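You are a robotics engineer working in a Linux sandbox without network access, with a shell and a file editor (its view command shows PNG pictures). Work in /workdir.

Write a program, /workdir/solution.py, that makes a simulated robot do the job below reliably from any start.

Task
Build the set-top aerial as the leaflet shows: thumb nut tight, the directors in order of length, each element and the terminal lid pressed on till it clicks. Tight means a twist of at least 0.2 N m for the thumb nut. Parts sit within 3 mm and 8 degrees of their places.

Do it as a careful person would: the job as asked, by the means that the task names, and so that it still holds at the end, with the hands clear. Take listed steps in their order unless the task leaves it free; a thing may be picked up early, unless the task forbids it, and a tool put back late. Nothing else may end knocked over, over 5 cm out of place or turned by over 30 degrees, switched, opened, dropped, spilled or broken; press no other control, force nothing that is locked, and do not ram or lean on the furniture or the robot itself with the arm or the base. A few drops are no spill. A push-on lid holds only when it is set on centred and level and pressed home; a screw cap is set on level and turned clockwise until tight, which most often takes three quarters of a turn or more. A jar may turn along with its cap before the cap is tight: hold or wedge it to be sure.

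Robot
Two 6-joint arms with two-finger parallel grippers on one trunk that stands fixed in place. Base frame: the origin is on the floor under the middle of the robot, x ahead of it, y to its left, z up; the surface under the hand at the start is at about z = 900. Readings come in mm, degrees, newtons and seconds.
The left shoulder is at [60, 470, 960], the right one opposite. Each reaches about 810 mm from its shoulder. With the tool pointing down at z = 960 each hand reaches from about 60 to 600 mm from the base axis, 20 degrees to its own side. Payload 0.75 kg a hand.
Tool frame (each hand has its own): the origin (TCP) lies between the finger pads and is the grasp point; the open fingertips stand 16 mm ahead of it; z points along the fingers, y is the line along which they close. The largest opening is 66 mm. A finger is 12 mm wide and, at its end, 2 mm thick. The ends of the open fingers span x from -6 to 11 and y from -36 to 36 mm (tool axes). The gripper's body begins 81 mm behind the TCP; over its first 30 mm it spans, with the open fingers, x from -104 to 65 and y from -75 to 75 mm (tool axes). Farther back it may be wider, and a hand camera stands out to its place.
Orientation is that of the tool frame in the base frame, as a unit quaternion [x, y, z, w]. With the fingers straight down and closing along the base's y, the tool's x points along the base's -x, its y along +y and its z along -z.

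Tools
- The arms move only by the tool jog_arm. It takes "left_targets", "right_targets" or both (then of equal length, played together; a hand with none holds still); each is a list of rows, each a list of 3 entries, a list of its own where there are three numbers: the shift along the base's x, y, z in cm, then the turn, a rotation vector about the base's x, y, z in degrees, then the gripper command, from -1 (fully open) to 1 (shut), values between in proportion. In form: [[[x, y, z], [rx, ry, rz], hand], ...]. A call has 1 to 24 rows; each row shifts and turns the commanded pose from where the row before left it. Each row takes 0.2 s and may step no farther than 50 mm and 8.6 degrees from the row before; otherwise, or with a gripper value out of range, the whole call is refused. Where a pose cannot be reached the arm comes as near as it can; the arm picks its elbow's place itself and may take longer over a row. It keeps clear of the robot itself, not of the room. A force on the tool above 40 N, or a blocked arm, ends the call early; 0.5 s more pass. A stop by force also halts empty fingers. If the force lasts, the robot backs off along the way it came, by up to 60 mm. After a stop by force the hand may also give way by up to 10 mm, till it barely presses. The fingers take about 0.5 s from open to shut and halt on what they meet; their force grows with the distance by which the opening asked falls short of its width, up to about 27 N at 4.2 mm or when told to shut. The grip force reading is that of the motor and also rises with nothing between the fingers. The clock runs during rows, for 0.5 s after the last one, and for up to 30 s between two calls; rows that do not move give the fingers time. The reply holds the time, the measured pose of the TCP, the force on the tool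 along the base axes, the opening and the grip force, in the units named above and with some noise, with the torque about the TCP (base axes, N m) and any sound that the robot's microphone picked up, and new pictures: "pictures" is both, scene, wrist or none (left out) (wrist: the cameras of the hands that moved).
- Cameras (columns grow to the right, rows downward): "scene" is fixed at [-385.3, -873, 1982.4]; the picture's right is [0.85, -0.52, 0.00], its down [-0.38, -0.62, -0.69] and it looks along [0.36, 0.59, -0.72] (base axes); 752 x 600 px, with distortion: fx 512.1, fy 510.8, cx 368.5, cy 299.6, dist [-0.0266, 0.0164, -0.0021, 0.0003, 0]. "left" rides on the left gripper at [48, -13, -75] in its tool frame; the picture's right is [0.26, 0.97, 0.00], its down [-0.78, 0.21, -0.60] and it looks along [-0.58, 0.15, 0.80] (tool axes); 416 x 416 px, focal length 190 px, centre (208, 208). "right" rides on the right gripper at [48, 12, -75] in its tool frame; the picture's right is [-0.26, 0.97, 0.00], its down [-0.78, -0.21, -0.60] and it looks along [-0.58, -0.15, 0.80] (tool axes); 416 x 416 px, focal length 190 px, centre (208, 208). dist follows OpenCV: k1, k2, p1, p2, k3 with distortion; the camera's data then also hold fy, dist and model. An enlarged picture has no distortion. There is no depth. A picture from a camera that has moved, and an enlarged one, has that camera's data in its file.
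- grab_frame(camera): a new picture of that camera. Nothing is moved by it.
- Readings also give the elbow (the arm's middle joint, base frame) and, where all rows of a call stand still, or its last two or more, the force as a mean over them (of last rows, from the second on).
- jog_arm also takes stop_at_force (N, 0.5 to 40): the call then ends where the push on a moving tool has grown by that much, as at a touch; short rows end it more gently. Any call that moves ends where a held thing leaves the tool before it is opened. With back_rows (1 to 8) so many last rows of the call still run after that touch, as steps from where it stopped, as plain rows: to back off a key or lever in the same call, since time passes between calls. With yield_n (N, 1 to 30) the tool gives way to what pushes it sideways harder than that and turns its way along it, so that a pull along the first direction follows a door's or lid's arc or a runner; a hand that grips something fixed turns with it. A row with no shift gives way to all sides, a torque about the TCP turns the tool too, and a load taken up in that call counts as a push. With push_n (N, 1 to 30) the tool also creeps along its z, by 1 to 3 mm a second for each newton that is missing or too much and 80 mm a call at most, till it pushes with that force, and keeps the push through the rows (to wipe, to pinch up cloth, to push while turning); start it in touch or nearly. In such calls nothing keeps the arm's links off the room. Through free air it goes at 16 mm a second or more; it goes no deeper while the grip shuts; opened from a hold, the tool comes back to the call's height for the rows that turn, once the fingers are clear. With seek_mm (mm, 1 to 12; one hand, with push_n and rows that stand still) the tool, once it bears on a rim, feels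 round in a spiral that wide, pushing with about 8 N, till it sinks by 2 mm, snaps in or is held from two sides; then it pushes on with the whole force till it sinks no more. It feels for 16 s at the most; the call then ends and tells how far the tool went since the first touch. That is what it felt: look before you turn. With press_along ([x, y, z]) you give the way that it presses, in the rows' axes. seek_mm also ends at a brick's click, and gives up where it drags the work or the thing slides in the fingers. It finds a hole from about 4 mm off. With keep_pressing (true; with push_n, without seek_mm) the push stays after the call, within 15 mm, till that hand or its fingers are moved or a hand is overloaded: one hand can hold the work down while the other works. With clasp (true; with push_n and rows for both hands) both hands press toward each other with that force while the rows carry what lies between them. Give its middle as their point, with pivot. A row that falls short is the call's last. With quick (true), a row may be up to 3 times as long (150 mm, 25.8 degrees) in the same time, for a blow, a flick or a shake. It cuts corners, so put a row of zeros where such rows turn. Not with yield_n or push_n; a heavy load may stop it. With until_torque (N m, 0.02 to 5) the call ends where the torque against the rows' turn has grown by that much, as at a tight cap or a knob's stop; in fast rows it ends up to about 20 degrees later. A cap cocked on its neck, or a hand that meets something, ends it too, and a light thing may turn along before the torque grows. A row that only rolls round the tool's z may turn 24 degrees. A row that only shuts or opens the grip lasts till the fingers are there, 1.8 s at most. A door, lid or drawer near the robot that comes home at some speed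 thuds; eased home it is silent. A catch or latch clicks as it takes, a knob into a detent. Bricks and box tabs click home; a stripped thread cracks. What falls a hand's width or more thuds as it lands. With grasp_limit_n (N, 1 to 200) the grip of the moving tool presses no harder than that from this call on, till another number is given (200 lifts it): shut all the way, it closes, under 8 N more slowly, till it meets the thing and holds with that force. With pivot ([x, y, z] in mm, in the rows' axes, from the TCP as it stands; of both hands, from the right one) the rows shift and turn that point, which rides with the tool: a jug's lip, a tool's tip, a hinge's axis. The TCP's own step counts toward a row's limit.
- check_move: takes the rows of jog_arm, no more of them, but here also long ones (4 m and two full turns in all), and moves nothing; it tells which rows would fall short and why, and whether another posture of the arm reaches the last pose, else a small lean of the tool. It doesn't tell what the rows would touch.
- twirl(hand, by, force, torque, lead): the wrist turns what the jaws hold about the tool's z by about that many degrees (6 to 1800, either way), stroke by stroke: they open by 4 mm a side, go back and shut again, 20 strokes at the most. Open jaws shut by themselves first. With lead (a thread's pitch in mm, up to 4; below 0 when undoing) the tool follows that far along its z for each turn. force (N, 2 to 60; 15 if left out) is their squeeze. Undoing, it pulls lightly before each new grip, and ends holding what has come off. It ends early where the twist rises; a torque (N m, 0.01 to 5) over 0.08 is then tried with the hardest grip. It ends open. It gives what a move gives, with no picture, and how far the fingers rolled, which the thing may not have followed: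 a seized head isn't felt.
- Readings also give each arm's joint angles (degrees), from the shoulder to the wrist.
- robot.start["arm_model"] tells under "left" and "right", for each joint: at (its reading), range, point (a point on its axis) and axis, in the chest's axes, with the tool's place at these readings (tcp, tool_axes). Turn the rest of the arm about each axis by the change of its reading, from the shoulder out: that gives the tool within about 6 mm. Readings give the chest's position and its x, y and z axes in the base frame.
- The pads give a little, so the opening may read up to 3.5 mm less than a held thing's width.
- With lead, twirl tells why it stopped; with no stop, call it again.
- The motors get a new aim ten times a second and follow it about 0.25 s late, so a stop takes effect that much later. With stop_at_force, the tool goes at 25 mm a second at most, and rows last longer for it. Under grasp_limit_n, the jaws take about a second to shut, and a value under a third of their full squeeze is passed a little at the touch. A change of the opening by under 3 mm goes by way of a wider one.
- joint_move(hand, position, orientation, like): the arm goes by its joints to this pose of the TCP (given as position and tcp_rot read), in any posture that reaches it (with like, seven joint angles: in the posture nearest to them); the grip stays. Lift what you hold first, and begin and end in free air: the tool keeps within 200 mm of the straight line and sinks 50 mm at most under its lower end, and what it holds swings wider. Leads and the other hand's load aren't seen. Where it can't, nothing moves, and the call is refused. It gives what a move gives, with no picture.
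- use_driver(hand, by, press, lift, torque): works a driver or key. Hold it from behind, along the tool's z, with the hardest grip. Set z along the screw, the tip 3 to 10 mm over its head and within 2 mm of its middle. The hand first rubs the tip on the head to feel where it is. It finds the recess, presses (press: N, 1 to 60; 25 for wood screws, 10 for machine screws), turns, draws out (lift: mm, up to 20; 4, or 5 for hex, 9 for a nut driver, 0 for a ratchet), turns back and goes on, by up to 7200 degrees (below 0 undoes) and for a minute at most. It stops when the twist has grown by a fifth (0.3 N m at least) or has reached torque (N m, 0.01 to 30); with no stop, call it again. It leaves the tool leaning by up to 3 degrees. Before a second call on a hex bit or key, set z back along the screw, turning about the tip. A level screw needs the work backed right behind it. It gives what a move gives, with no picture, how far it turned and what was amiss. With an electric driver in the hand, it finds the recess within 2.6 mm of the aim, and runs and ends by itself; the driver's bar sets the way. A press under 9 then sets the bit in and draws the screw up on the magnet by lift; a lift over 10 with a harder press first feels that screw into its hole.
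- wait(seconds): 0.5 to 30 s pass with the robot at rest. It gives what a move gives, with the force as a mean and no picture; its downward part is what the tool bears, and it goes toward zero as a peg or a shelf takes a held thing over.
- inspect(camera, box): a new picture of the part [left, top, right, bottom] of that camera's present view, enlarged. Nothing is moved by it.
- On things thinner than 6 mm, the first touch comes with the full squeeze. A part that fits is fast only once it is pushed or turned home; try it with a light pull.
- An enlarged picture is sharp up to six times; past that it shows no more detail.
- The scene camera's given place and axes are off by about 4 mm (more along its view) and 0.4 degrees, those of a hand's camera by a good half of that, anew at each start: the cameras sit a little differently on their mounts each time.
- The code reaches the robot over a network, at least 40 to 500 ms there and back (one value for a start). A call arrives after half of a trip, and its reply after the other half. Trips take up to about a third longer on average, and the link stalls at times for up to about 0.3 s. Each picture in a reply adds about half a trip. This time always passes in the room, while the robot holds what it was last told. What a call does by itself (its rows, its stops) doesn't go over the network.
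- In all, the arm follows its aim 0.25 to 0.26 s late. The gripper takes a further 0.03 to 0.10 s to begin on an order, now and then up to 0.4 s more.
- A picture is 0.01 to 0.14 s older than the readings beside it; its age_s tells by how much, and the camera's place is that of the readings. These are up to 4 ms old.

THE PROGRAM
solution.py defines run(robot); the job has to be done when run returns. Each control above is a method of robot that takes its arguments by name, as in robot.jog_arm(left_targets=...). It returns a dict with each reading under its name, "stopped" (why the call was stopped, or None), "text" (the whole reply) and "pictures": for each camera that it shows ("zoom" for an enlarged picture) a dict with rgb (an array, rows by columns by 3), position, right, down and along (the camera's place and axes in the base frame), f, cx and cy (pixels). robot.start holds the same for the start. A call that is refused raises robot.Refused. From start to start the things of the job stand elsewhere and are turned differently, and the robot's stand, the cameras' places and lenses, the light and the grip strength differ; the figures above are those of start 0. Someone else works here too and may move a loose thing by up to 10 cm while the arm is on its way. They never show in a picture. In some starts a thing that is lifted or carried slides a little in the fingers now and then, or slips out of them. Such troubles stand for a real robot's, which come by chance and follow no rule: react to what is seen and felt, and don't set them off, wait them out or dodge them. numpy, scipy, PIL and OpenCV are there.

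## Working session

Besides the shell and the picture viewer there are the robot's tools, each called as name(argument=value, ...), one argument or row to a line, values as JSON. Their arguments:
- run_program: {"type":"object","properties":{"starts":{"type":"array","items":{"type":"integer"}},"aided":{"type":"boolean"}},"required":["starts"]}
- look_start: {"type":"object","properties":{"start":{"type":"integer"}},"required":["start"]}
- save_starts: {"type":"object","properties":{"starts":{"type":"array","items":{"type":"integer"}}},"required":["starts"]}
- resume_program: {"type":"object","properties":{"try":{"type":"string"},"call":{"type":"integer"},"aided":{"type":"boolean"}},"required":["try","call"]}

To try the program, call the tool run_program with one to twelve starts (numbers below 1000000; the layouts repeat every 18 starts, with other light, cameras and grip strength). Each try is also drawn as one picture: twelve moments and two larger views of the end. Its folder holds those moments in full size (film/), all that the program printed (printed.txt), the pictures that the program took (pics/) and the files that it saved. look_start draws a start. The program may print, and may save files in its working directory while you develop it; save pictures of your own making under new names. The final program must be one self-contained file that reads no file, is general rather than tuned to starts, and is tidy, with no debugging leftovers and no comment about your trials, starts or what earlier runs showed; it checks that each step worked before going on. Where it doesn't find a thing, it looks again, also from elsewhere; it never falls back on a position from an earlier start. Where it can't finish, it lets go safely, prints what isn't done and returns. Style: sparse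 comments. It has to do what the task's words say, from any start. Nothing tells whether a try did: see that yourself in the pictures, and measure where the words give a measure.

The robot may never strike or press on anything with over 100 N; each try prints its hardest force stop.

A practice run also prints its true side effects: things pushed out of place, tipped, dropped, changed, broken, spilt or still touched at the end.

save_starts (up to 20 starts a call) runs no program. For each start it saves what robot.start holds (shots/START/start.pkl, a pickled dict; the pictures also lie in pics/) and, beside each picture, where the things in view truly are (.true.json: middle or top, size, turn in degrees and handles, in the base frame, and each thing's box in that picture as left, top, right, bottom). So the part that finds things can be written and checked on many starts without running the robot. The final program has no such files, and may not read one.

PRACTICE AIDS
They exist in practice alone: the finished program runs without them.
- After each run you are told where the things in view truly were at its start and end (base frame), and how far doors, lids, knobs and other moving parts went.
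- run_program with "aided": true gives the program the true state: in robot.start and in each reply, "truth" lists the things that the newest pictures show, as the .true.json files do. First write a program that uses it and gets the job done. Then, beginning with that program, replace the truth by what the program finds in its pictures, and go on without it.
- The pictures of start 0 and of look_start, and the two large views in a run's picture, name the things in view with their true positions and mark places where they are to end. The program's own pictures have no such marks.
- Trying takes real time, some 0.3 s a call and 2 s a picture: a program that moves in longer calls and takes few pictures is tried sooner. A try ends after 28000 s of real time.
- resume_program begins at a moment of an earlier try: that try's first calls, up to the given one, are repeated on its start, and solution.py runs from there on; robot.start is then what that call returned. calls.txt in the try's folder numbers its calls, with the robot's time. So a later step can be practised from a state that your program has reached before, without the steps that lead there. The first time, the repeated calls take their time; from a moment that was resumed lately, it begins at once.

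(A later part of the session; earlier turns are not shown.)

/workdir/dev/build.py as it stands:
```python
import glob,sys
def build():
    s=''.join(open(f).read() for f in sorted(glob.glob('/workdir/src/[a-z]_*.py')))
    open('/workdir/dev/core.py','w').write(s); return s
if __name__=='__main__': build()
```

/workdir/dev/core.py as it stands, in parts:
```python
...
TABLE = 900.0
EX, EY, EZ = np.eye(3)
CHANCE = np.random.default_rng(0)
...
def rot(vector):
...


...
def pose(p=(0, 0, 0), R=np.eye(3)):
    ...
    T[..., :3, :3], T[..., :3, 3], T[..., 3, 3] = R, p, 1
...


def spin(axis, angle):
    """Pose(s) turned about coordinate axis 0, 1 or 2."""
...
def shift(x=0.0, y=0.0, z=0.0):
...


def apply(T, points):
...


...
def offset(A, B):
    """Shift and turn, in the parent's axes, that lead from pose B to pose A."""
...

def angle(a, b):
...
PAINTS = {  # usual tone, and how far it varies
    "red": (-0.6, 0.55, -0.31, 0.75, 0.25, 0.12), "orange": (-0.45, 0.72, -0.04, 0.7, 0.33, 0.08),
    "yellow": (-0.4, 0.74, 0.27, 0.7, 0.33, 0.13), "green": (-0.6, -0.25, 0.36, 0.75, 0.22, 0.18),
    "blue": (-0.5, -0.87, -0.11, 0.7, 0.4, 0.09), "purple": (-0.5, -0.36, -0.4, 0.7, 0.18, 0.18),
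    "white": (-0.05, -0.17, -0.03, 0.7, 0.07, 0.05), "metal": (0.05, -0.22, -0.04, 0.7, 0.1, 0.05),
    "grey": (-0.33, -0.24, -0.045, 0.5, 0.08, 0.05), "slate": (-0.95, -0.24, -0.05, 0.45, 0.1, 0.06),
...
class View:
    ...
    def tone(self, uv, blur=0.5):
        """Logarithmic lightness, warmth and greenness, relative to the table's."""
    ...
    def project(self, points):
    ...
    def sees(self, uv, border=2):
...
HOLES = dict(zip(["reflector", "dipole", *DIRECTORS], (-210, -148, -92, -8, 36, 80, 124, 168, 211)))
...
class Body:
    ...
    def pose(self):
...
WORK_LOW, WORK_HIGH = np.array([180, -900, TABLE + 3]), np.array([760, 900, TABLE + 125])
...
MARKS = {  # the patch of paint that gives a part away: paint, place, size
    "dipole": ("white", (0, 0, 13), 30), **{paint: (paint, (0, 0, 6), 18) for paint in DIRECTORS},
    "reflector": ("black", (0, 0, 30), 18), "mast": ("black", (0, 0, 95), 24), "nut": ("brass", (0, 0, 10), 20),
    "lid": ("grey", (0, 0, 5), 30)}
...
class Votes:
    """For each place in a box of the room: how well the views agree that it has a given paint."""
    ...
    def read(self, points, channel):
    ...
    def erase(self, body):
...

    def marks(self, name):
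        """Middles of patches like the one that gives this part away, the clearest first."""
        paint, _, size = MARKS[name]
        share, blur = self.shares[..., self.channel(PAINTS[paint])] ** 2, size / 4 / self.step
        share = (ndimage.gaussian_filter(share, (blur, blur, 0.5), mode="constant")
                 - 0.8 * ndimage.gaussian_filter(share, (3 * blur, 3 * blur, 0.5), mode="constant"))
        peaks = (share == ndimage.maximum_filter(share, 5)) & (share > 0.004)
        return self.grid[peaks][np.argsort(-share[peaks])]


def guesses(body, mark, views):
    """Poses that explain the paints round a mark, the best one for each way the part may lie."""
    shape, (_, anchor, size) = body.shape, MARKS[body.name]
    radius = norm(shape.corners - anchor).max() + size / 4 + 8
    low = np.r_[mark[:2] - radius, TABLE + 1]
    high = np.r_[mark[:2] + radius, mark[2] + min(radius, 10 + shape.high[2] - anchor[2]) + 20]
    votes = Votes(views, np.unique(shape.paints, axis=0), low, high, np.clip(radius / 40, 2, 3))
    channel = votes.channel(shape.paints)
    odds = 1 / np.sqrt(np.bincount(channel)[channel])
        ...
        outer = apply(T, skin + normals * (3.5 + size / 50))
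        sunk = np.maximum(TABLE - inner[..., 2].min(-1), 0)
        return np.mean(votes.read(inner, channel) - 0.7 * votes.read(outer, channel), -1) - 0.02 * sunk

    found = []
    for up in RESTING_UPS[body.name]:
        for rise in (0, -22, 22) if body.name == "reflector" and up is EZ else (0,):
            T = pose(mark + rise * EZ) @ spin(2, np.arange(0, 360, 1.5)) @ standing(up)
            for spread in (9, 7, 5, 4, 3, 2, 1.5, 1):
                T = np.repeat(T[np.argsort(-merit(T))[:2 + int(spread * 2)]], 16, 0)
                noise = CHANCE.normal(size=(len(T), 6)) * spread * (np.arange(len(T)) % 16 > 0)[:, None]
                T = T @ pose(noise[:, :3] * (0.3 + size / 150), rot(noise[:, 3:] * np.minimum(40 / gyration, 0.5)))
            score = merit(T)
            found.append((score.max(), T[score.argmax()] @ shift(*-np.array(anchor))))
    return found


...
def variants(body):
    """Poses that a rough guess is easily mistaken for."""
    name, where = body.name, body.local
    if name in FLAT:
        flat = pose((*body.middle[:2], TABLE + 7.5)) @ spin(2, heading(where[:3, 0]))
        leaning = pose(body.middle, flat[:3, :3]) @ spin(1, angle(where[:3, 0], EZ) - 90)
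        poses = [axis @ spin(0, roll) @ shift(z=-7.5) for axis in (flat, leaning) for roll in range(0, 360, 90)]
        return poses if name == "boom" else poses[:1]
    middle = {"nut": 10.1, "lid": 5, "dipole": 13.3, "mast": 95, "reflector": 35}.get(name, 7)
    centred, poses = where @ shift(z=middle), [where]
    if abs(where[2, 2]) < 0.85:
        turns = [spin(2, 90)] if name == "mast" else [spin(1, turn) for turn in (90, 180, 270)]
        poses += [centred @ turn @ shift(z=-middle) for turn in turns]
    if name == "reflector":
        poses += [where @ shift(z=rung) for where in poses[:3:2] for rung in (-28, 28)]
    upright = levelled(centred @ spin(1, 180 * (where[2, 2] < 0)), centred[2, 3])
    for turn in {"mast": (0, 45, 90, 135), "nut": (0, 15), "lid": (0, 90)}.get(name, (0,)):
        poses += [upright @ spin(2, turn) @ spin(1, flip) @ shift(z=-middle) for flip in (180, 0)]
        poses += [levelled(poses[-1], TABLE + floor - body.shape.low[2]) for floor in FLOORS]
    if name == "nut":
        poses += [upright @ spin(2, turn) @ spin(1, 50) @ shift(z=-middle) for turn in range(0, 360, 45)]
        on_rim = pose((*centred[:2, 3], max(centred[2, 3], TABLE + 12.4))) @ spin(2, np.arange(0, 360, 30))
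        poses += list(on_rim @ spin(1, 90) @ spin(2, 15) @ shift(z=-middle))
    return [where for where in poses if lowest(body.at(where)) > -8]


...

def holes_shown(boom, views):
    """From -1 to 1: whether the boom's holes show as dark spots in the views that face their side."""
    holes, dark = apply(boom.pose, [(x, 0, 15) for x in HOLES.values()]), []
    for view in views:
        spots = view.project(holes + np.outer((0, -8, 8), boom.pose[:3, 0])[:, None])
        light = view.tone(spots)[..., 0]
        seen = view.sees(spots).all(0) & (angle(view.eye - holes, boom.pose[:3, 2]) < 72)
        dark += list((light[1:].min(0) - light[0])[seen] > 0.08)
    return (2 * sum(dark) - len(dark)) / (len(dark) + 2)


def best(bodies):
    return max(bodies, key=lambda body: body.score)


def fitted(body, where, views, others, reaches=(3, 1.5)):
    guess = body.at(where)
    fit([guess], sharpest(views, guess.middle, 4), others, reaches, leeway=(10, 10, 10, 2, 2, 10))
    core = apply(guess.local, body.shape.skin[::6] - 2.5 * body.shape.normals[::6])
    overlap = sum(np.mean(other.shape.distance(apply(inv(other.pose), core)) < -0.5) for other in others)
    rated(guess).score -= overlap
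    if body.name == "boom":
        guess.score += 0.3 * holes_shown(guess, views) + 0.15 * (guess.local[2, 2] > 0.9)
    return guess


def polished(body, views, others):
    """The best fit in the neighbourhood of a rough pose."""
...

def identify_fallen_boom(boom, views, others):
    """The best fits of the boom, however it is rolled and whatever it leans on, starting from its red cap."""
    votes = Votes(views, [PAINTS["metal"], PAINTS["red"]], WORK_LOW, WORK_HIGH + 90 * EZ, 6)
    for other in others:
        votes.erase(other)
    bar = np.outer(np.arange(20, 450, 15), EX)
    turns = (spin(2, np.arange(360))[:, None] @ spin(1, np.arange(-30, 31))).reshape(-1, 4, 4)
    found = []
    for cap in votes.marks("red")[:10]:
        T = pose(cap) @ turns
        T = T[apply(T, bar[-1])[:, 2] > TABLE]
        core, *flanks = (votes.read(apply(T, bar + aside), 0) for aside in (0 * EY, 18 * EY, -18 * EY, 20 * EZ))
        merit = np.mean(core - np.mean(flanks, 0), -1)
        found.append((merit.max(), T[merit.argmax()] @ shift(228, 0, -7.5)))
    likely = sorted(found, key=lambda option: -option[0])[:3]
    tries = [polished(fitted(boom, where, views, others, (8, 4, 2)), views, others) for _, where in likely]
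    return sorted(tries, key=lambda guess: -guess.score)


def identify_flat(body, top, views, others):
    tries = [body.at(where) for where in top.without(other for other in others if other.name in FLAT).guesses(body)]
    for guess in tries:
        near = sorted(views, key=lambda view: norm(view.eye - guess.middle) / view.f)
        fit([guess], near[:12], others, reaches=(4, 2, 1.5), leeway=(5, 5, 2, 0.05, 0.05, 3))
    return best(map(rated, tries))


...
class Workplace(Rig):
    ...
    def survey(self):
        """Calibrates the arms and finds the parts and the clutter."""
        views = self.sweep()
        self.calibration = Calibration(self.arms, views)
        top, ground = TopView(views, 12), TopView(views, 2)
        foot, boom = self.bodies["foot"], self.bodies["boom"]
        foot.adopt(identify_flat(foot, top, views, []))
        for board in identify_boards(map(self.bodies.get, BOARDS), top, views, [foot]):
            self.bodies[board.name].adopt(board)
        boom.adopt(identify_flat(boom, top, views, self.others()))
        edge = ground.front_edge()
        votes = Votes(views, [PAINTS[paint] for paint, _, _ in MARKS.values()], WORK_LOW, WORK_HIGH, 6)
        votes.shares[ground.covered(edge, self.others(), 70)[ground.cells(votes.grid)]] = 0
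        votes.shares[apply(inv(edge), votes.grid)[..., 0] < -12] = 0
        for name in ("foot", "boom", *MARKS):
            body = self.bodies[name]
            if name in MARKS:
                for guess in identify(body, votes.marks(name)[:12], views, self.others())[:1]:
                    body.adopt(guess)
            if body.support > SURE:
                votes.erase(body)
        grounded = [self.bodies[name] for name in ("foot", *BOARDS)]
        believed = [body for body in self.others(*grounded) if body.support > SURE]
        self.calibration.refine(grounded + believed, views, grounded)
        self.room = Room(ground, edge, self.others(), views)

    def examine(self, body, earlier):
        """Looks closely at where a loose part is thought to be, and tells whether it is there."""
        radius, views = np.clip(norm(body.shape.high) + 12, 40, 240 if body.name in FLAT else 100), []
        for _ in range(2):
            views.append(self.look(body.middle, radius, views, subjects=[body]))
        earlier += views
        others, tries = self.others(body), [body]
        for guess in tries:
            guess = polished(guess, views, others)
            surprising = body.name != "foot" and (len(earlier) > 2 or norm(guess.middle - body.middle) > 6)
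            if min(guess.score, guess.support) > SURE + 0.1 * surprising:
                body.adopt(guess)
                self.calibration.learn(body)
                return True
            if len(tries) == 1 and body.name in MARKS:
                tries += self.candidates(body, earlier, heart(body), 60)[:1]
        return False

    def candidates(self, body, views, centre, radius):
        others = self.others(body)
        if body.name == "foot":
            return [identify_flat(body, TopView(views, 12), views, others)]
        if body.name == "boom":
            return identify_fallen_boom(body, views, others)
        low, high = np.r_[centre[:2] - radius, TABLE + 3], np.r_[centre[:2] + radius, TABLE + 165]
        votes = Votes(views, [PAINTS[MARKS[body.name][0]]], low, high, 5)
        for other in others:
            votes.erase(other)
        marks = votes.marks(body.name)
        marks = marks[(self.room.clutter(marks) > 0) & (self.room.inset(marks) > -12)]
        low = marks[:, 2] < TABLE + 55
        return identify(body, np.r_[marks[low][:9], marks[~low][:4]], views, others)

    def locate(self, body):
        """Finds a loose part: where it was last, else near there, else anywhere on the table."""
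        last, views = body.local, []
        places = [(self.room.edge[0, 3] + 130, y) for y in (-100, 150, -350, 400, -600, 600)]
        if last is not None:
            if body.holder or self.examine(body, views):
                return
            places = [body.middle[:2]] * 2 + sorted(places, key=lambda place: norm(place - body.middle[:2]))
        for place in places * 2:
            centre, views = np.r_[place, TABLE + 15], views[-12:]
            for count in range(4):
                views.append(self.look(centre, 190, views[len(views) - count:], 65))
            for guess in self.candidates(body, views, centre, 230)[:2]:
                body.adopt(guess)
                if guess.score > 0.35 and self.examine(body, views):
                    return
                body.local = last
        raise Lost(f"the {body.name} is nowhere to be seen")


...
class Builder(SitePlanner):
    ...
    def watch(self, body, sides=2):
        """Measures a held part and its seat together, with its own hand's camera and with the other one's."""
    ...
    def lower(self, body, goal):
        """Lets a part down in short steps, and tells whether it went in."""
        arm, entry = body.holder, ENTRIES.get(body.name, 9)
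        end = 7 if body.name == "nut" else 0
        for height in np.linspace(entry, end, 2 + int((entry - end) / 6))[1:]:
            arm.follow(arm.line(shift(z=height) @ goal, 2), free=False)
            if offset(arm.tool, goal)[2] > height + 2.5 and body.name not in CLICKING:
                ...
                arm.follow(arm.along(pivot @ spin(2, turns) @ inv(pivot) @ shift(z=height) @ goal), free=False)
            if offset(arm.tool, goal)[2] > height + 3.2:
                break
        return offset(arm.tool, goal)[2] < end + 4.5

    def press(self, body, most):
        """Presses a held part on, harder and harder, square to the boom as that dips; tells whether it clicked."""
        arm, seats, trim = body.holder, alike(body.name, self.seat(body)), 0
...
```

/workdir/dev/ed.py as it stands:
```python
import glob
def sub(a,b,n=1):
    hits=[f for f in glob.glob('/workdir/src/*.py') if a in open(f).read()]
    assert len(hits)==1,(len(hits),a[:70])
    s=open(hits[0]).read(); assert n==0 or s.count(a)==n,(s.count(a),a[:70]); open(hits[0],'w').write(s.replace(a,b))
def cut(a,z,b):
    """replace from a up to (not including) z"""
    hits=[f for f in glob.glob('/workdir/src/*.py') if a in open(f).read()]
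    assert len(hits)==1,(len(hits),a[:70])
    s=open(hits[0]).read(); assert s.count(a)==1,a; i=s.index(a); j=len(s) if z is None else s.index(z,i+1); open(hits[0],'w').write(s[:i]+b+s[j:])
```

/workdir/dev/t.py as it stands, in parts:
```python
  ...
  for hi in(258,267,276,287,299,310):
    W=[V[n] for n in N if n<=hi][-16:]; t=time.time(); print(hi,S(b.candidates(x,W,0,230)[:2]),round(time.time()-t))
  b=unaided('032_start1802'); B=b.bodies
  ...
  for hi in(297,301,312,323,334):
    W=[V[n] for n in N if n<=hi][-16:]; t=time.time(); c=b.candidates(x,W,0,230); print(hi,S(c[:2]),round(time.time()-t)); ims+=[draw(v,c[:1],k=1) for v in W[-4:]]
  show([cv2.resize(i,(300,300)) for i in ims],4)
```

```bash
cd /workdir && cat src/c_view.py src/j_grasp.py; cat dev/off.py dev/rec.py
```

```text
# ---------------------------------------------------------------- pictures

PAD = np.array([(-1.6, 0, 16), (8.6, 0, 16), (-12.8, 3.05, -15), (14.2, 3.05, -15), (0, 6, -15)])
FINGER = np.array([(-1.6, 0, 16), (8.6, 0, 16), (-1.6, 2, 16), (8.6, 2, 16)] + [
    (s * x, y, z) for s in (-1, 1)
    for x, y, z in [(21.5, 6.5, -50), (22, 26, -42), (22, 29, -55), (17, 8, -72), (17, 27, -72)]])
TONE_AXES = np.float32([(1 / 3, 1 / 3, 1 / 3), (1, 0, -1), (-0.5, 1, -0.5)])
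PAINTS = {  # usual tone, and how far it varies
    "red": (-0.6, 0.55, -0.31, 0.75, 0.25, 0.12), "orange": (-0.45, 0.72, -0.04, 0.7, 0.33, 0.08),
    "yellow": (-0.4, 0.74, 0.27, 0.7, 0.33, 0.13), "green": (-0.6, -0.25, 0.36, 0.75, 0.22, 0.18),
    "blue": (-0.5, -0.87, -0.11, 0.7, 0.4, 0.09), "purple": (-0.5, -0.36, -0.4, 0.7, 0.18, 0.18),
    "white": (-0.05, -0.17, -0.03, 0.7, 0.07, 0.05), "metal": (0.05, -0.22, -0.04, 0.7, 0.1, 0.05),
    "grey": (-0.33, -0.24, -0.045, 0.5, 0.08, 0.05), "slate": (-0.95, -0.24, -0.05, 0.45, 0.1, 0.06),
    "black": (-1.25, -0.2, -0.04, 0.65, 0.14, 0.06), "brass": (-0.35, 0.72, 0.21, 0.8, 0.35, 0.12),
    "tube": (-0.15, -0.14, -0.03, 0.65, 0.16, 0.05), "wood": (-0.15, 0.18, -0.01, 0.6, 0.12, 0.06),
    "warm": (-0.3, 0.85, 0.1, 0.9, 0.45, 0.45), "cool": (-0.5, -0.85, 0, 0.9, 0.35, 0.45),
    "table": (-0.1, 0.02, 0, 0.6, 0.11, 0.05)}


def contrast(a, b):
    return np.sqrt((a - b) ** 2 @ np.float32([1, 4, 4]))


def likeness(tone, paint):
    return 1 / (1 + np.sum(((tone - paint[..., :3]) / paint[..., 3:]) ** 2, -1) ** 2)


def both_fingers(corners, opening):
    return [(corners + (0, opening / 2, 0)) * (1, side, 1) for side in (-1, 1)]


class View:
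    """A hand camera's picture. Its pose follows the arm's calibration."""

    def __init__(self, arm, picture):
        self.arm, self.rgb, self.f = arm, picture["rgb"], picture["f"]
        self.centre = np.array([picture["cx"], picture["cy"]])
        self.size = np.array(self.rgb.shape[1::-1])
        arm.motors = inverse(camera_pose(picture) @ inv(arm.given_mount), pose(arm.shoulder), arm.side)
        self.motors = {a: a.motors for a in arm.rig.arms}
        self.widths = {a: a.width for a in arm.rig.arms}
        self.tones = {}
        self.update()
        self.mask_fingers(1.0 if arm.errors.any() else 4.0)

    def mask_fingers(self, margin):
        blocked = np.zeros(self.rgb.shape[:2], np.uint8)
        for corners in both_fingers(FINGER, self.widths[self.arm]):
            corners = (corners[:, None] + margin * np.r_[np.eye(3), -np.eye(3)]).reshape(-1, 3)
            self.paint(blocked, apply(self.tools[self.arm], corners))
        self.clear = blocked == 0

    def tone(self, uv, blur=0.5):
        """Logarithmic lightness, warmth and greenness, relative to the table's."""
        level = int(max(np.log2(blur) + 1, 0))
        if level not in self.tones:
            tone = np.log(self.rgb.astype(np.float32) + 25) @ TONE_AXES.T
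            self.tones[level] = cv2.GaussianBlur(tone, (0, 0), 0.5 * 2 ** level)
        return sample(self.tones[level], uv) - self.arm.table_tone

    def likeness(self, paint):
        self.tone(self.centre)
        scaling = np.c_[np.eye(3), -paint[:3] - self.arm.table_tone] / paint[3:, None]
        return 1 / (1 + cv2.transform(cv2.transform(self.tones[0], scaling) ** 2, np.ones((1, 3))) ** 2)

    def update(self):
        self.tools = {arm: arm.fk(motors + arm.errors[:6]) for arm, motors in self.motors.items()}
        self.pose = self.tools[self.arm] @ self.arm.mount
        self.eye = self.pose[:3, 3]

    def depth(self, points):
        return (points - self.eye) @ self.pose[:3, 2]

    def project(self, points):
        local = (points - self.eye) @ self.pose[:3, :3]
        return self.centre + self.f * local[..., :2] / np.maximum(local[..., 2:], 1.0)

    def local_rays(self, uv):
        xy = (uv - self.centre) / self.f
        return unit(np.concatenate([xy, np.ones_like(xy[..., :1])], -1))

    def rays(self, uv):
        return self.local_rays(uv) @ self.pose[:3, :3].T

    def paint(self, mask, points, value=1):
        outline = cv2.convexHull(np.clip(self.project(points) - 0.5, -3e4, 3e4).astype(np.float32))
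        cv2.fillConvexPoly(mask, np.round(outline * 4).astype(np.int32), value, shift=2)

    def sees(self, uv, border=2):
        inside = np.all((uv > border) & (uv < self.size - border), -1)
        cell = np.clip(uv, 0, self.size - 1).astype(int)
        return inside & self.clear[cell[..., 1], cell[..., 0]]


def sample(image, uv):
    """Bilinear reading of an image at continuous picture coordinates."""
    flat = (uv.reshape(-1, 2) - 0.5).astype(np.float32)
    grid = np.resize(flat, (len(flat) // 1024 + 1, 1024, 2))
    values = cv2.remap(image, grid, None, cv2.INTER_LINEAR, borderMode=cv2.BORDER_REPLICATE)
    return values.reshape((-1,) + image.shape[2:])[:len(flat)].reshape(uv.shape[:-1] + image.shape[2:])


# ---------------------------------------------------------------- grasps

FINGERTIP = np.array([3.2, 0, 16])
HAND_OVER = 3.0  # the cost of passing a part to the other hand


def grasps_at(centre, closing, width, tilts, cost=0.0, firm=True, depth=5.0, approach=-EZ):
    """Tool poses that close on a point; a firm grasp is one with which the part can be seated."""
    for tilt, y in itertools.product(tilts, (closing, -closing)):
        z = rot(tilt * closing) @ approach
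        yield pose(centre, np.c_[np.cross(y, z), y, z]) @ pose(depth * EZ - FINGERTIP), width, cost, firm


def rod_grasps(centre, width, rolls):
    for roll in rolls:
        turned = rot(roll * EY)
        yield from grasps_at(centre, turned @ EX, width, np.sign(centre[1]) * np.array([20, 0, -20, -35, -50]),
                             cost=abs(centre[1]) / 100, firm=False, approach=-turned @ EZ)


def list_grasps(name):
    above, below = np.arange(-70, 71, 10), np.arange(90, 271, 15)
    if name == "foot":
        yield from grasps_at((0, 0, 33), EX, 37.9, above, depth=9)
        yield from grasps_at((0, 0, 33), EY, 31.8, above, depth=9)
    elif name == "mast":
        yield from grasps_at((0, 0, 95), EY, 23.8, above, depth=6.5)
        yield from grasps_at((0, 0, 92), EX, 39.7, above, 0.7)
        for closing, width in ((EX, 19.6), (EY, 13.6)):
            yield from grasps_at((0, 0, 68), closing, width, (-90, -75, 75, 90), 0.3)
            yield from grasps_at((0, 0, 25), closing, width, range(60, 301, 15), 0.5, firm=False)
    elif name == "boom":
        for x in (-80, -45, -12, 10, 45, 80):
            for roll in (0, 90, 180, 270):
                turned = rot(roll * EX)
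                yield from grasps_at((x, 0, 7.5) + 2.5 * turned @ EZ, turned @ EY, 15, above[1::1 + (roll > 0)],
                                     abs(x + 5) / 40, firm=abs(x) < 20 and not roll, depth=6, approach=-turned @ EZ)
    elif name == "nut":
        for closing in ring(1, 12, 0, start=15)[:6]:
            yield from grasps_at((0, 0, 10), closing, 24.8, range(-45, 46, 15))
            yield from grasps_at((0, 0, 12), closing, 24.8, range(-30, 31, 15), 1.0, depth=2)
            yield from grasps_at((0, 0, 9), closing, 24.8, range(90, 271, 30), firm=False, depth=3)
    elif name == "lid":
        for closing, width in ((EX, 33.8), (EY, 43.8)):
            yield from grasps_at((0, 0, 6.5), closing, width, above, depth=4)
            yield from grasps_at((0, 0, 3.5), closing, width, below, firm=False, depth=4)
    elif name == "reflector":
        yield from grasps_at((0, 0, 55), EX, 11.8, above, 0.3, depth=7)
        yield from grasps_at((0, 0, 38), EX, 11.8, above, depth=7)
        yield from grasps_at((0, 0, 49), EY, 17.6, (-105, -90, -75, -60, 60, 75, 90, 105), 0.5, depth=3)
        for y in (-80, -45, 45, 80):
            yield from rod_grasps((0, y, 63), 6, [0])
    elif name == "dipole":
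        yield from grasps_at((0, 0, 14), EX, 32, above, depth=7)
        yield from grasps_at((0, 0, 12), EX, 32, below, firm=False)
        for y in (-85, -50, 50, 85):
            yield from rod_grasps((0, y, 8.2), 27, (0, 180))
            yield from rod_grasps((11, y, 8.2), 5, (60, 90, 120))
            yield from rod_grasps((-11, y, 8.2), 5, (-60, -90, -120))
    else:
        yield from grasps_at((0, 0, 8.5), EX, 18, above)
        yield from grasps_at((0, 0, 5), EX, 18, below, firm=False)
        for y in (40, DIRECTORS[name] / 2 - 16):
            for side in (-1, 1):
                yield from rod_grasps((0, side * y, 7), 5, range(0, 360, 45))


@functools.cache
class Grasps:
    """The ways to hold a part, and which two of them leave room for each other."""

    def __init__(self, name, shape):
        usable = [grasp for grasp in list_grasps(name) if self.clears(shape, *grasp[:2])]
        self.tools, self.widths, self.costs, self.firm = map(np.array, zip(*usable))
        self.balls = np.array([self.bulk(tool, width) for tool, width in zip(self.tools, self.widths)])

    @staticmethod
    def clears(shape, tool, width):
        way = tool @ pose(np.outer((0, 10, 22, 35), -EZ))
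        balls = np.r_[placed(tool[None], hand_balls(width + 4)), placed(way, hand_balls(width + SLACK))]
        return np.all(shape.distance(balls[..., :3]) > balls[..., 3])

    @staticmethod
    def bulk(tool, width):
        balls = hand_balls(width + SLACK / 2)
        return placed(tool, balls[(balls[:, 3] > 4) | (np.arange(len(balls)) % 2 == 0)] * (1, 1, 1, 1.2) + (0, 0, 0, 2))

    def apart_from(self, balls):
        return gaps(self.balls, balls).min(1) > 0

    def apart(self):
        return np.array([self.apart_from(balls) for balls in self.balls])

    def relayed(self, costs):
        """Costs by arm and grasp, where the part may change hands up to twice on the way."""
        for _ in range(2):
            taken_over = np.where(self.apart, (costs + self.costs)[::-1, None], np.inf).min(-1)
            costs = np.minimum(costs, HAND_OVER + taken_over)
        return costs


def strain(arm, tools, leeway=0.0):
    """The cost of working in these poses: it grows near the joints' limits and with the hand's tilt."""
    margin = arm.margin(tools) + leeway
    return np.where(margin > 0, 1.5 * np.exp(-np.abs(margin) / 8) + 0.7 * (1 + tools[..., 2, 2]), np.inf)


def access(arm, tools, widths, obstacles, rise, leeway=0.0):
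    """The cost of coming to these poses with open fingers and of rising from them, or the other way round."""
    cost = strain(arm, tools, leeway) + strain(arm, shift(z=rise) @ tools, leeway)
    widths, tolerance = np.broadcast_to(widths, tools.shape[:-2]), 0.8 + leeway
    for width in np.unique(widths[np.isfinite(cost)]):
        chosen, spare = (widths == width) & np.isfinite(cost), np.full(cost.shape, FAR)
        for up, back in ((0, 0), (0, 14), (0, 35), (rise / 2, 0), (rise, 0)):
            live = chosen & (spare > -tolerance)
            hand = hand_balls(min(width + SLACK * (up == 0), FULL_OPENING))
            passed = shift(z=up) @ tools[live] @ shift(z=-back)
            spare[live] = np.minimum(spare[live], obstacles.spare(arm, passed, hand))
        cost += np.where(spare > -tolerance, 2 * np.exp(-np.abs(spare) / 2) + 7 * np.maximum(-spare, 0), np.inf)
    return cost / 2
import sys,glob,pickle,time; sys.path.insert(0,'/workdir/dev')
import build; build.build()
from core import *
import core
from scipy.optimize import least_squares
from mont import mont
np.set_printoptions(precision=2,suppress=True,linewidth=200)
class Fake:
    def __init__(s,start): s.start=start
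def rig_of(run):
    import os
    f=run+'/start.pkl'
    if not os.path.exists(f): f='/workdir/shots/%s/start.pkl'%run.split('start')[-1]
    return Rig(Fake(pickle.load(open(f,'rb'))))
def views_of(run,rig,tag=None,lo=0,hi=99999):
    out=[]
    for x in sorted(glob.glob(run+'/rec/*.pkl')):
        n=int(x.split('/')[-1][:4])
        if not lo<=n<=hi: continue
        d=pickle.load(open(x,'rb'))
        if d['cam']=='scene' or (tag and d['tag']!=tag): continue
        d['rgb']=cv2.imread(x[:-3]+'png')[...,::-1].copy()
        keep=rig.state; rig.state=d['state']; [a.read_motors() for a in rig.arms]; v=View(rig.arms[d['cam']=='right'],d); rig.state=keep; [a.read_motors() for a in rig.arms]; v.n=n; v.state=d['state']; out.append(v)
    return out
def load8(s,base='008'):
    run=f'/workdir/runs/008_start{s}'; rig=rig_of(run); E,P=pickle.load(open(run+'/cal.pkl','rb'))
    for a,e in zip(rig.arms,E): a.errors=e
    rig.points=P
    V=views_of(run,rig)
    for a in rig.arms: balance(a,[v for v in V if v.f<200])
    return rig,(V if base=='008' else views_of(run.replace('008',base),rig))
def draw(v,bodies,others=(),k=2,crop=None,gamma=1):
    im=cv2.resize((255*(v.rgb/255)**gamma).astype(np.uint8),None,fx=k,fy=k,interpolation=cv2.INTER_CUBIC); U=[]
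    for b in bodies:
        t=Trace(b,v,[*bodies,*others],1.5,next((t.slide for t in b.traces if t.view is v),np.zeros(2)),most=9999)
        if len(t.points)<1: continue
        t.errors(.5); U.append(t.uv)
        for u,s in zip(t.uv,t.support): cv2.circle(im,tuple(np.round((u*k-.5)*4).astype(int)),5,(int(255*(1-s)),int(255*s),0 if s>.5 else 255),-1,cv2.LINE_AA,2)
    if crop and U:
        U=np.concatenate(U)*k; c=(U.min(0)+U.max(0))/2; h=min((U.max(0)-U.min(0)).max()/2+15,208*k); c=np.clip(c,h,416*k-h)
        im=cv2.resize(im[int(c[1]-h):int(c[1]+h),int(c[0]-h):int(c[0]+h)],(crop,crop),interpolation=cv2.INTER_AREA)
    elif crop: im=cv2.resize(im,(crop,crop))
    return im
NM={'lid':'cap','aerial foot':'foot','thumb nut':'nut','terminal lid':'lid'}
def truth_pose(t,shape): return shift(*t['centre'][:2],np.mean(t['foot_top_z']))@spin(2,t['yaw'])@shift(*-(shape.low+shape.high)/2)
SH=part_shapes(); LEN={v:k for k,v in DIRECTORS.items()}
def tname(t): return LEN[int(max(t['size']))] if t['name']=='director' else NM.get(t['name'],t['name'])
def truth_hyps(t):
    sh=SH[tname(t)]; c=(sh.low+sh.high)/2; C=shift(*t['centre'][:2],np.mean(t['foot_top_z']))
    out=[]
    for az in (np.arange(0,360,15) if t['tilt']%180>1 else [0,90]):
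        R=spin(2,az)@spin(0,t['tilt'])@spin(2,-az)
        for y in ([t['yaw']-heading(R[:3,0])] if abs(R[2,0])<.95 else np.arange(0,360,6)): out.append(C@spin(2,y)@R@pose(-c))
    return out
def aligned(s,base='008'):
    """views + truth poses moved into the calibrated frame"""
    rig,V=load8(s,base); gt=pickle.load(open(f'/workdir/runs/008_start{s}/gt.pkl','rb')); T={tname(t):t for t in rig.state['truth']}
    N=[n for n in gt if n not in('boom','foot','reflector','dipole')]
    P=np.array([Body(n,SH[n],gt[n][0]).middle for n in N]); Q=np.array([(*T[n]['centre'][:2],np.mean(T[n]['foot_top_z'])) for n in N])
    x=least_squares(lambda x:(apply(shift(*x[:3])@spin(2,x[3]),Q)-P).ravel(),np.zeros(4),loss='soft_l1',f_scale=.3).x; G=shift(*x[:3])@spin(2,x[3])
    for v in V: v.pose=inv(G)@v.pose; v.eye=v.pose[:3,3]
    return rig,V,T
def rectify(v,T,xs,ys,z,axes=(0,1,2)):
    G=np.zeros((len(ys),len(xs),3)); G[...,axes[0]]=xs; G[...,axes[1]]=ys[:,None]; G[...,axes[2]]=z; G=apply(T,G.reshape(-1,3)).reshape(G.shape)
    uv=v.project(G); return sample(v.rgb,uv),v.sees(uv)&(v.depth(G)>0)
def builder_of(run,ck='*'):
    import drive
    run=sorted(glob.glob(f'/workdir/runs/{run}*'))[0]; s=pickle.load(open(sorted(glob.glob(f'{run}/ck_{ck}_*.pkl'),key=lambda f:int(f.split('ck_')[1].split('_')[0]))[-1],'rb'))
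    b=Builder(Fake(s['start'])); drive.restore(b,s); b.run=run; np.set_printoptions(precision=2); return b
def show(ims,cols=4):
    import os
    os.path.exists('/workdir/tmp/a.png') and os.remove('/workdir/tmp/a.png')
    ims=list(ims)+[0*ims[0]]*(-len(ims)%cols); cv2.imwrite('/workdir/tmp/a.png',np.vstack([np.hstack(ims[i:i+cols]) for i in range(0,len(ims),cols)])[...,::-1])
def cases_of(run):
    f=open(sorted(glob.glob(f'/workdir/runs/{run}*'))[0]+'/cases.pkl','rb'); out=[]
    try:
        while 1: out.append(pickle.load(f))
    except EOFError: return out
def at_case(b,c):
    import drive
    room=b.room
    for x in b.bodies.values(): x.holder=None
    drive.restore(b,c[3]); b.room=room; b.state.update(c[4]); [a.read_motors() for a in b.arms]
    return [b.bodies[x] if isinstance(x,str) and x in b.bodies else [views_of(b.run,b,None,n,n)[0] for n in x] if isinstance(x,list) else x for x in c[2]]
def cal_quality(b,full=False):
    O=pickle.load(open(b.run+'/obs.pkl','rb')); P=np.array([b.arms[o['side']].fk(o['q']+b.arms[o['side']].errors[:6])@b.arms[o['side']].mount for o in O])
    d=np.einsum('nij,nj->ni',P[:,:3,:3],[o['ray'] for o in O]); c=np.array([o['c'] for o in O]); side=np.array([o['side'] for o in O])
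    def res(x):
        w=apply(shift(400,0,900)@pose(x[:3],rot(x[3:]))@shift(-400,0,-900),c)-P[:,:3,3]; return d*np.sum(w*d,1)[:,None]-w
    x=least_squares(lambda x:res(x).ravel(),np.zeros(6),loss="soft_l1").x; r=res(x); hi=c[:,2]>990
    if full: return O,r
    return f'med {np.median(norm(r)):.2f} p90 {np.percentile(norm(r),90):.2f} gauge {x} hi L {r[hi&(side==0)].mean(0)} R {r[hi&(side==1)].mean(0)}'
def ref_errors(b):
    O=pickle.load(open(b.run+'/obs.pkl','rb')); out=[]
    for side,arm in enumerate(b.arms):
        o=[x for x in O if x['side']==side]; q=np.array([x['q'] for x in o]); ray=np.array([x['ray'] for x in o]); c=np.array([x['c'] for x in o]); e0=arm.errors.copy(); e1=e0.copy(); e1[:6]=e1[9:]=0
        def res(e):
            arm.errors=e; P=arm.fk(q+e[:6])@arm.mount; d=np.einsum('nij,nj->ni',P[:,:3,:3],ray); w=c-P[:,:3,3]
            return np.r_[2.5*(w-d*np.sum(w*d,1)[:,None]).ravel(),(e-e1)/Calibration.SPREAD[:17]]
        out.append(least_squares(res,e0,loss='soft_l1').x); arm.errors=e0
    return np.concatenate(out)
import os,time,pickle,cv2,fcntl,ctypes,gc,numpy as np
LIBC=ctypes.CDLL('libc.so.6'); LOCKS=[open(f'/tmp/slot{i}','a') for i in range(2)]; T0=[0]
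def release():
    if time.process_time()-T0[0]>1: gc.collect(); LIBC.malloc_trim(0)
    for f in LOCKS: fcntl.flock(f,fcntl.LOCK_UN)
def acquire():
    T0[0]=time.process_time()
        for f in LOCKS:
            try: return fcntl.flock(f,fcntl.LOCK_EX|fcntl.LOCK_NB)
            except OSError: pass
        LIBC.usleep(100000)
class Rec:
    def __init__(s,robot,n=0,last=None):
        s.r=robot; s.n=n; s.last=dict(last or {}); s.last.update(robot.start); s.log=open('log.txt','w'); os.makedirs('rec',exist_ok=True); s.t0=time.time()
        s.start=robot.start; s.Refused=robot.Refused; s.tag=''; s.calls=open('calls.pkl','wb')
    def P(s,*a): print(*a,file=s.log,flush=True)
    def __getattr__(s,name):
        def f(**k):
            t=time.time(); release()
            try: r=getattr(s.r,name)(**k)
            except s.Refused as e:
                s.P('REFUSED',name,e); raise
            s.n+=1; acquire()
            s.last.update({a:b for a,b in r.items() if a!='pictures' and 'times;' not in a})
            for cam,p in (r.get('pictures') or {}).items():
                d={a:b for a,b in p.items() if a!='rgb'}; d['cam']=k.get('camera',cam); d['state']={a:b for a,b in s.last.items() if a not in('pictures','text','arm_model')}; d['tag']=s.tag
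                cv2.imwrite(f'rec/{s.n:04d}_{d["cam"]}.png',p['rgb'][...,::-1]); pickle.dump(d,open(f'rec/{s.n:04d}_{d["cam"]}.pkl','wb')); p['call']=s.n
            pickle.dump((s.n,name,k,{'real':time.time()-t,**{a:b for a,b in r.items() if a!='pictures'}}),s.calls); s.calls.flush()
            extra=[l for l in r['text'].split('\n') if not l.startswith(('left_','right_','chest','time','left joints','right joints','stop','taken')) and 'times;' not in l]
            hs=[h for h in('left','right') if h+'_targets' in k or k.get('hand')==h]
            info=' '.join(f"{h[0].upper()} {r[h+'_position']} F{r[h+'_contact_force']} w{r[h+'_width']}/{r[h+'_gripper_force']}" for h in hs if h+'_position' in r).replace(', ',' ')
            opt={a:(np.round(b,2).tolist() if not isinstance(b,(str,bool)) else b) for a,b in k.items() if not a.endswith('targets') and a not in('box','camera','hand','pictures')}
            s.P(f'#{s.n}',name[:4],k.get('camera',''),info,opt or '',(r.get('stopped') or '')[:90],extra or '')
            return r
        return f
```

```bash
cd /workdir && cat src/a_geom.py | grep -n "^def " ; ls runs | tail -15; ls runs/032_start1802; grep -h -i boom runs/032_start1802/*.txt runs/032_start1811/*.txt | head
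```

```text
28:def norm(v):
32:def unit(v):
37:def batches(items, size):
41:def rot(vector):
45:def rotvec(R):
49:def pose(p=(0, 0, 0), R=np.eye(3)):
55:def spin(axis, angle):
64:def shift(x=0.0, y=0.0, z=0.0):
68:def apply(T, points):
75:def nudged(T, step):
79:def offset(A, B):
85:def angle(a, b):
89:def heading(v):
93:def swing(a, b):
98:def levelled(T, height):
107:def forward(q, base, side):
116:def inverse(T, base, side):
031_start159
031_start160
031_start4
032_start1800
032_start1801
032_start1802
032_start1803
032_start1804
032_start1805
032_start1806
032_start1807
032_start1808
032_start1809
032_start1810
032_start1811
calls.txt
film
film.png
pics
printed.txt
solution.py
sv.pkl
Trying again: the boom is not on its seat.
Stopped: the boom is nowhere to be seen. Not done: boom, nut, reflector, dipole, lid, red, orange, yellow, green, blue, purple, white, tightening the nut.
Trying again: the boom slipped out of the fingers.
Stopped: the boom is nowhere to be seen. Not done: boom, nut, reflector, dipole, lid, red, orange, yellow, green, blue, purple, white, tightening the nut.
```

```bash
cd /workdir/dev && python - <<'E'
from ed import *
sub('''    def marks(self, name):
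        """Middles of patches like the one that gives this part away, the clearest first."""
        paint, _, size = MARKS[name]
''','''    def marks(self, paint, size):
        """Middles of patches of this paint and size, the clearest first."""
''')
sub('votes.marks(name)[:12]','votes.marks(*MARKS[name][::2])[:12]')
sub('votes.marks(body.name)','votes.marks(*MARKS[body.name][::2])')
sub('''def guesses(body, mark, views):''','''def evolved(T, merit, scales):
    """The best merit and pose that can be bred from some poses by ever smaller random changes."""
    for spread in (9, 7, 5, 4, 3, 2, 1.5, 1):
        T = np.repeat(T[np.argsort(-merit(T))[:2 + int(spread * 2)]], 16, 0)
        noise = CHANCE.normal(size=(len(T), 6)) * spread * scales * (np.arange(len(T)) % 16 > 0)[:, None]
        T = T @ pose(noise[:, :3], rot(noise[:, 3:]))
    return merit(T).max(), T[merit(T).argmax()]


def guesses(body, mark, views):''')
cut('''            for spread in (9, 7, 5, 4, 3, 2, 1.5, 1):
                T = np.repeat''','''    return found''','''            score, where = evolved(T, merit, np.r_[[0.3 + size / 150] * 3, np.minimum(40 / gyration, 0.5)])
            found.append((score, where @ shift(*-np.array(anchor))))
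''')
cut('def identify_fallen_boom','def identify_flat','''def identify_fallen_boom(boom, views, others):
    """The best fits of the boom, however it is rolled and whatever it leans on."""
    votes = Votes(views, [PAINTS["metal"], PAINTS["red"]], WORK_LOW, WORK_HIGH + 90 * EZ, 6)
    for other in others:
        votes.erase(other)
    bar = np.outer(np.arange(-216, 217, 18), EX)

    def merit(T):
        core, *flanks = (votes.read(apply(T, bar + aside), 0) for aside in (0 * EY, 18 * EY, -18 * EY, 20 * EZ))
        height = apply(T, bar)[..., 2].min(-1) - TABLE
        return (np.mean(core - np.mean(flanks, 0), -1) + 0.25 * votes.read(apply(T, -228 * EX), 1)
                - 0.01 * np.abs(height - np.clip(height, 7, 40)))

    found = []
    for paint, count, slides in (("red", 8, (228, 228)), ("metal", 16, (-220, 220))):
        for mark in votes.marks(paint, 18)[:count]:
            yaw, pitch, slide = CHANCE.uniform(*zip((0, 360), (-1, 1), slides), (6000, 3)).T
            T = pose(mark) @ spin(2, yaw) @ spin(1, 35 * pitch * np.abs(pitch)) @ pose(np.outer(slide, EX))
            found.append(evolved(T, merit, np.array([2, 0.4, 0.4, 0, 0.15, 0.15])))
    likely = [where @ shift(z=-7.5) for _, where in sorted(found, key=lambda option: -option[0])[:4]]
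    tries = [polished(fitted(boom, where, views, others, (8, 4, 2)), views, others) for where in likely]
    return sorted(tries, key=lambda guess: -guess.score)


''')
E
sed -i 's/print(hi,S(b.candidates(x,W,0,230)\[:2\])/print(hi,S(b.candidates(x,W,0,230)[:3])/; s/print(hi,S(c\[:2\]),round(time.time()-t)); ims/print(hi,S(c[:3]),round(time.time()-t)); ims/' t.py; OMP_NUM_THREADS=1 python t.py 2
```

```text
258 [('(327.8 -5.4 907.4 y-90 t89.9)', 0.57, 0.72), ('(327.9 -5.2 907.4 y-90 t90.3)', 0.58, 0.66), ('(327.8 -5.6 907.6 y-90 t91.1)', 0.58, 0.65)] 8
267 [('(327.9 -5.0 907.7 y-90 t87.7)', 0.54, 0.72), ('(327.8 -5.2 907.4 y-90 t89.7)', 0.54, 0.72), ('(327.7 -5.2 908.2 y-90 t89.3)', 0.53, 0.7)] 8
276 [('(343.0 -8.8 923.9 y-90 t178.0)', 0.27, 0.27), ('(343.0 -5.8 924.0 y-90 t178.7)', 0.27, 0.27), ('(343.0 -5.5 923.9 y-90 t178.6)', 0.27, 0.27)] 8
287 [('(339.3 -13.0 925.9 y-90 t174.2)', 0.34, 0.34), ('(340.5 -9.0 923.8 y-90 t177.7)', 0.29, 0.29), ('(339.8 -4.0 924.9 y-90 t177.7)', 0.29, 0.29)] 9
299 [('(327.4 -5.8 907.2 y-90 t88.8)', 0.49, 0.71), ('(327.5 -5.5 907.1 y-90 t88.1)', 0.49, 0.68), ('(335.1 -5.0 914.8 y-90 t178.9)', 0.51, 0.51)] 9
310 [('(335.0 -5.2 914.6 y-90 t179.1)', 0.54, 0.54), ('(338.6 -13.7 926.3 y-90 t172.9)', 0.4, 0.4), ('(338.8 -19.2 926.3 y-90 t172.3)', 0.38, 0.38)] 8
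297 [('(364.3 133.9 1017.0 y94 t89.9)', 0.34, 0.34), ('(363.4 131.7 1021.0 y95 t90.3)', 0.33, 0.33), ('(370.2 137.7 1027.3 y-86 t151.9)', 0.33, 0.33)] 7
301 [('(362.6 144.5 1021.1 y94 t151.7)', 0.5, 0.5), ('(361.4 141.2 1020.8 y-86 t92.5)', 0.4, 0.4), ('(369.0 140.5 1028.1 y94 t151.7)', 0.39, 0.39)] 7
312 [('(366.1 136.8 1036.4 y-86 t151.8)', 0.38, 0.38), ('(366.3 135.6 1036.7 y94 t151.5)', 0.37, 0.37), ('(366.9 134.3 1036.6 y95 t152.2)', 0.34, 0.34)] 8
323 [('(367.0 124.3 1010.4 y94 t28.3)', 0.68, 0.92), ('(367.0 124.3 1010.4 y94 t28.3)', 0.68, 0.91), ('(367.0 124.3 1010.5 y94 t28.3)', 0.68, 0.91)] 8
334 [('(367.0 124.2 1010.4 y94 t28.3)', 0.58, 0.74), ('(367.0 124.2 1010.6 y94 t28.3)', 0.58, 0.73), ('(367.0 124.3 1010.6 y94 t28.3)', 0.58, 0.73)] 8
```

```bash
cd /workdir/dev && python - <<'E'
from ed import *
cut('''    likely = [where @ shift(z=-7.5) for''','def identify_flat','''    tries = [best(fitted(boom, where @ shift(0, y, z), views, others) for y in (-6, 0, 6) for z in (-7, -13, -19, -25))
             for _, where in sorted(found, key=lambda option: -option[0])[:4]]
    return sorted((polished(guess, views, others) for guess in tries), key=lambda guess: -guess.score)


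''')
sub('''        poses = [axis @ spin(0, roll) @ shift(z=-7.5) for axis in (flat, leaning) for roll in range(0, 360, 90)]
''','''        poses = [axis @ spin(2, turn) @ spin(0, roll) @ shift(z=-7.5)
                 for axis in (flat, leaning) for turn in (0, 180) for roll in range(0, 360, 90)]
''')
cut('def holes_shown','def best','''def majority(answers):
    """From -1 to 1: how clearly the answers say yes."""
    return (2 * sum(answers) - len(answers)) / (len(answers) + 2)


def boom_signs(boom, views):
    """How well the dark holes and the red cap, which tell how the boom is turned, show where they should."""
    holes, cap = apply(boom.pose, [(x, 0, 15) for x in HOLES.values()]), apply(boom.pose, [(-228, 0, 7.5)])
    dark, red = [], []
    for view in views:
        spots = view.project(holes + np.outer((0, -8, 8), boom.pose[:3, 0])[:, None])
        light = view.tone(spots)[..., 0]
        seen = view.sees(spots).all(0) & (angle(view.eye - holes, boom.pose[:3, 2]) < 72)
        dark += list((light[1:].min(0) - light[0])[seen] > 0.08)
        spots = view.project(cap)
        red += list(view.tone(spots)[view.sees(spots), 2] < -0.12)
    return 0.3 * majority(dark) + 0.15 * majority(red)


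''')
sub('0.3 * holes_shown(guess, views) + 0.15','boom_signs(guess, views) + 0.15')
E
OMP_NUM_THREADS=1 python t.py 2
```

```text
258 [('(327.8 -5.4 907.4 y-90 t89.9)', 0.57, 0.72), ('(327.9 -5.2 907.4 y-90 t90.1)', 0.58, 0.66), ('(327.9 -5.2 907.4 y-90 t90.1)', 0.58, 0.66)] 11
267 [('(327.9 -5.0 907.7 y-90 t87.7)', 0.53, 0.74), ('(327.7 -5.4 907.7 y-90 t89.1)', 0.54, 0.74), ('(327.9 -5.1 907.6 y-90 t87.9)', 0.53, 0.74)] 12
276 [('(327.5 -5.5 907.5 y-90 t88.9)', 0.36, 0.59), ('(327.6 -5.4 907.5 y-90 t90.6)', 0.34, 0.53), ('(327.6 -5.5 907.5 y-90 t90.6)', 0.34, 0.53)] 12
287 [('(327.4 -5.7 907.1 y-90 t88.3)', 0.49, 0.75), ('(327.4 -5.7 907.3 y-90 t89.3)', 0.48, 0.75), ('(327.6 -5.6 907.1 y-90 t89.0)', 0.49, 0.7)] 12
299 [('(327.6 -5.6 907.0 y-90 t89.2)', 0.48, 0.68), ('(334.8 -4.8 914.7 y-90 t178.7)', 0.55, 0.57), ('(338.9 -6.5 925.8 y-90 t178.2)', 0.34, 0.39)] 11
310 [('(327.4 -5.7 907.2 y-90 t88.6)', 0.49, 0.77), ('(327.4 -5.9 907.2 y-90 t88.9)', 0.48, 0.76), ('(327.5 -5.7 907.2 y-90 t88.9)', 0.49, 0.71)] 14
297 [('(367.1 124.7 1010.0 y94 t28.3)', 0.57, 0.75), ('(360.3 120.8 1019.5 y94 t89.3)', 0.56, 0.61), ('(367.4 125.7 1025.7 y94 t151.6)', 0.56, 0.61)] 11
301 [('(366.2 137.2 1020.3 y94 t151.7)', 0.6, 0.52), ('(363.1 139.0 1025.3 y94 t151.6)', 0.45, 0.4), ('(361.1 145.5 1018.4 y94 t92.0)', 0.4, 0.35)] 12
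312 [('(366.5 131.2 1023.3 y94 t151.7)', 0.62, 0.54), ('(366.0 136.7 1020.6 y94 t151.7)', 0.59, 0.51), ('(366.0 136.8 1020.4 y94 t151.7)', 0.59, 0.5)] 12
323 [('(367.0 124.3 1010.4 y94 t28.3)', 0.68, 0.87), ('(367.0 124.3 1010.5 y94 t28.3)', 0.68, 0.86), ('(367.0 124.3 1010.5 y94 t28.3)', 0.68, 0.86)] 12
334 [('(366.9 123.8 1010.8 y94 t28.3)', 0.56, 0.64), ('(367.0 124.0 1011.0 y94 t28.3)', 0.55, 0.63), ('(366.9 123.7 1011.0 y94 t28.3)', 0.56, 0.63)] 12
```

```bash
cd /workdir/dev && python - <<'E'
from ed import *
sub('''        poses = [axis @ spin(2, turn) @ spin(0, roll) @ shift(z=-7.5)
                 for axis in (flat, leaning) for turn in (0, 180) for roll in range(0, 360, 90)]
''','''        poses = [axis @ spin(2, turn) @ spin(0, roll) @ shift(slide, 0, -7.5) for axis, turn, roll, slide
                 in itertools.product((flat, leaning), (0, 180), range(0, 360, 90), (0, -9, 9))]
''')
# graded acceptance, and a second guess for the boom too
sub('''    def examine(self, body, earlier):''','''    def examine(self, body, earlier, caution=0.1):''')
sub('SURE + 0.1 * surprising','SURE + caution * surprising')
sub('''            if len(tries) == 1 and body.name in MARKS:''','''            if len(tries) == 1 and body.name != "foot":''')
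sub('''        for place in places * 2:
''','''        for caution, place in itertools.product((0.1, 0), places):
''')
sub('''guess.score > 0.35 and self.examine(body, views):''','''guess.score > 0.25 + caution and self.examine(body, views, caution):''')
sub('''            if offset(arm.tool, goal)[2] > height + 3.2:
                break
''','''            if offset(arm.tool, goal)[2] > height + 3.2:
                break
            # A boom that catches on the stud swings in the fingers instead of stopping the hand.
            if body.name == "boom" and self.watch(body, 1) and self.height(body) > height + 6:
                return False
''')
E
OMP_NUM_THREADS=1 python t.py 2 | cut -c1-110
```

```text
258 [('(327.8 -5.4 907.4 y-90 t89.9)', 0.57, 0.72), ('(327.9 -5.2 907.4 y-90 t90.1)', 0.58, 0.66), ('(327.9 -5
267 [('(327.9 -5.0 907.7 y-90 t87.7)', 0.53, 0.74), ('(327.7 -5.4 907.7 y-90 t89.1)', 0.54, 0.74), ('(327.9 -5
276 [('(327.5 -5.5 907.5 y-90 t88.9)', 0.36, 0.59), ('(327.6 -5.4 907.5 y-90 t90.6)', 0.34, 0.53), ('(327.6 -5
287 [('(327.4 -5.7 907.1 y-90 t88.3)', 0.49, 0.75), ('(327.4 -5.7 907.3 y-90 t89.3)', 0.48, 0.75), ('(327.6 -5
299 [('(327.6 -5.6 907.0 y-90 t89.2)', 0.48, 0.68), ('(334.8 -5.4 914.8 y-90 t178.8)', 0.56, 0.57), ('(338.9 -
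310 [('(327.4 -5.7 907.2 y-90 t88.6)', 0.49, 0.77), ('(327.4 -5.9 907.2 y-90 t88.9)', 0.48, 0.76), ('(327.5 -5
297 [('(367.0 124.7 1010.0 y94 t28.4)', 0.57, 0.75), ('(367.1 124.7 1010.0 y94 t28.3)', 0.57, 0.75), ('(368.5 
301 [('(367.1 124.5 1010.4 y94 t28.3)', 0.62, 0.81), ('(366.0 125.0 1012.5 y94 t29.8)', 0.4, 0.63), ('(369.4 1
312 [('(366.8 124.4 1010.3 y94 t28.3)', 0.61, 0.79), ('(366.8 124.9 1027.0 y94 t151.7)', 0.6, 0.6), ('(366.2 1
323 [('(367.0 124.3 1010.4 y94 t28.3)', 0.68, 0.87), ('(367.0 124.3 1010.5 y94 t28.3)', 0.68, 0.86), ('(367.0 
334 [('(366.9 123.8 1010.8 y94 t28.3)', 0.56, 0.64), ('(367.0 124.0 1011.0 y94 t28.3)', 0.55, 0.63), ('(366.9 
```

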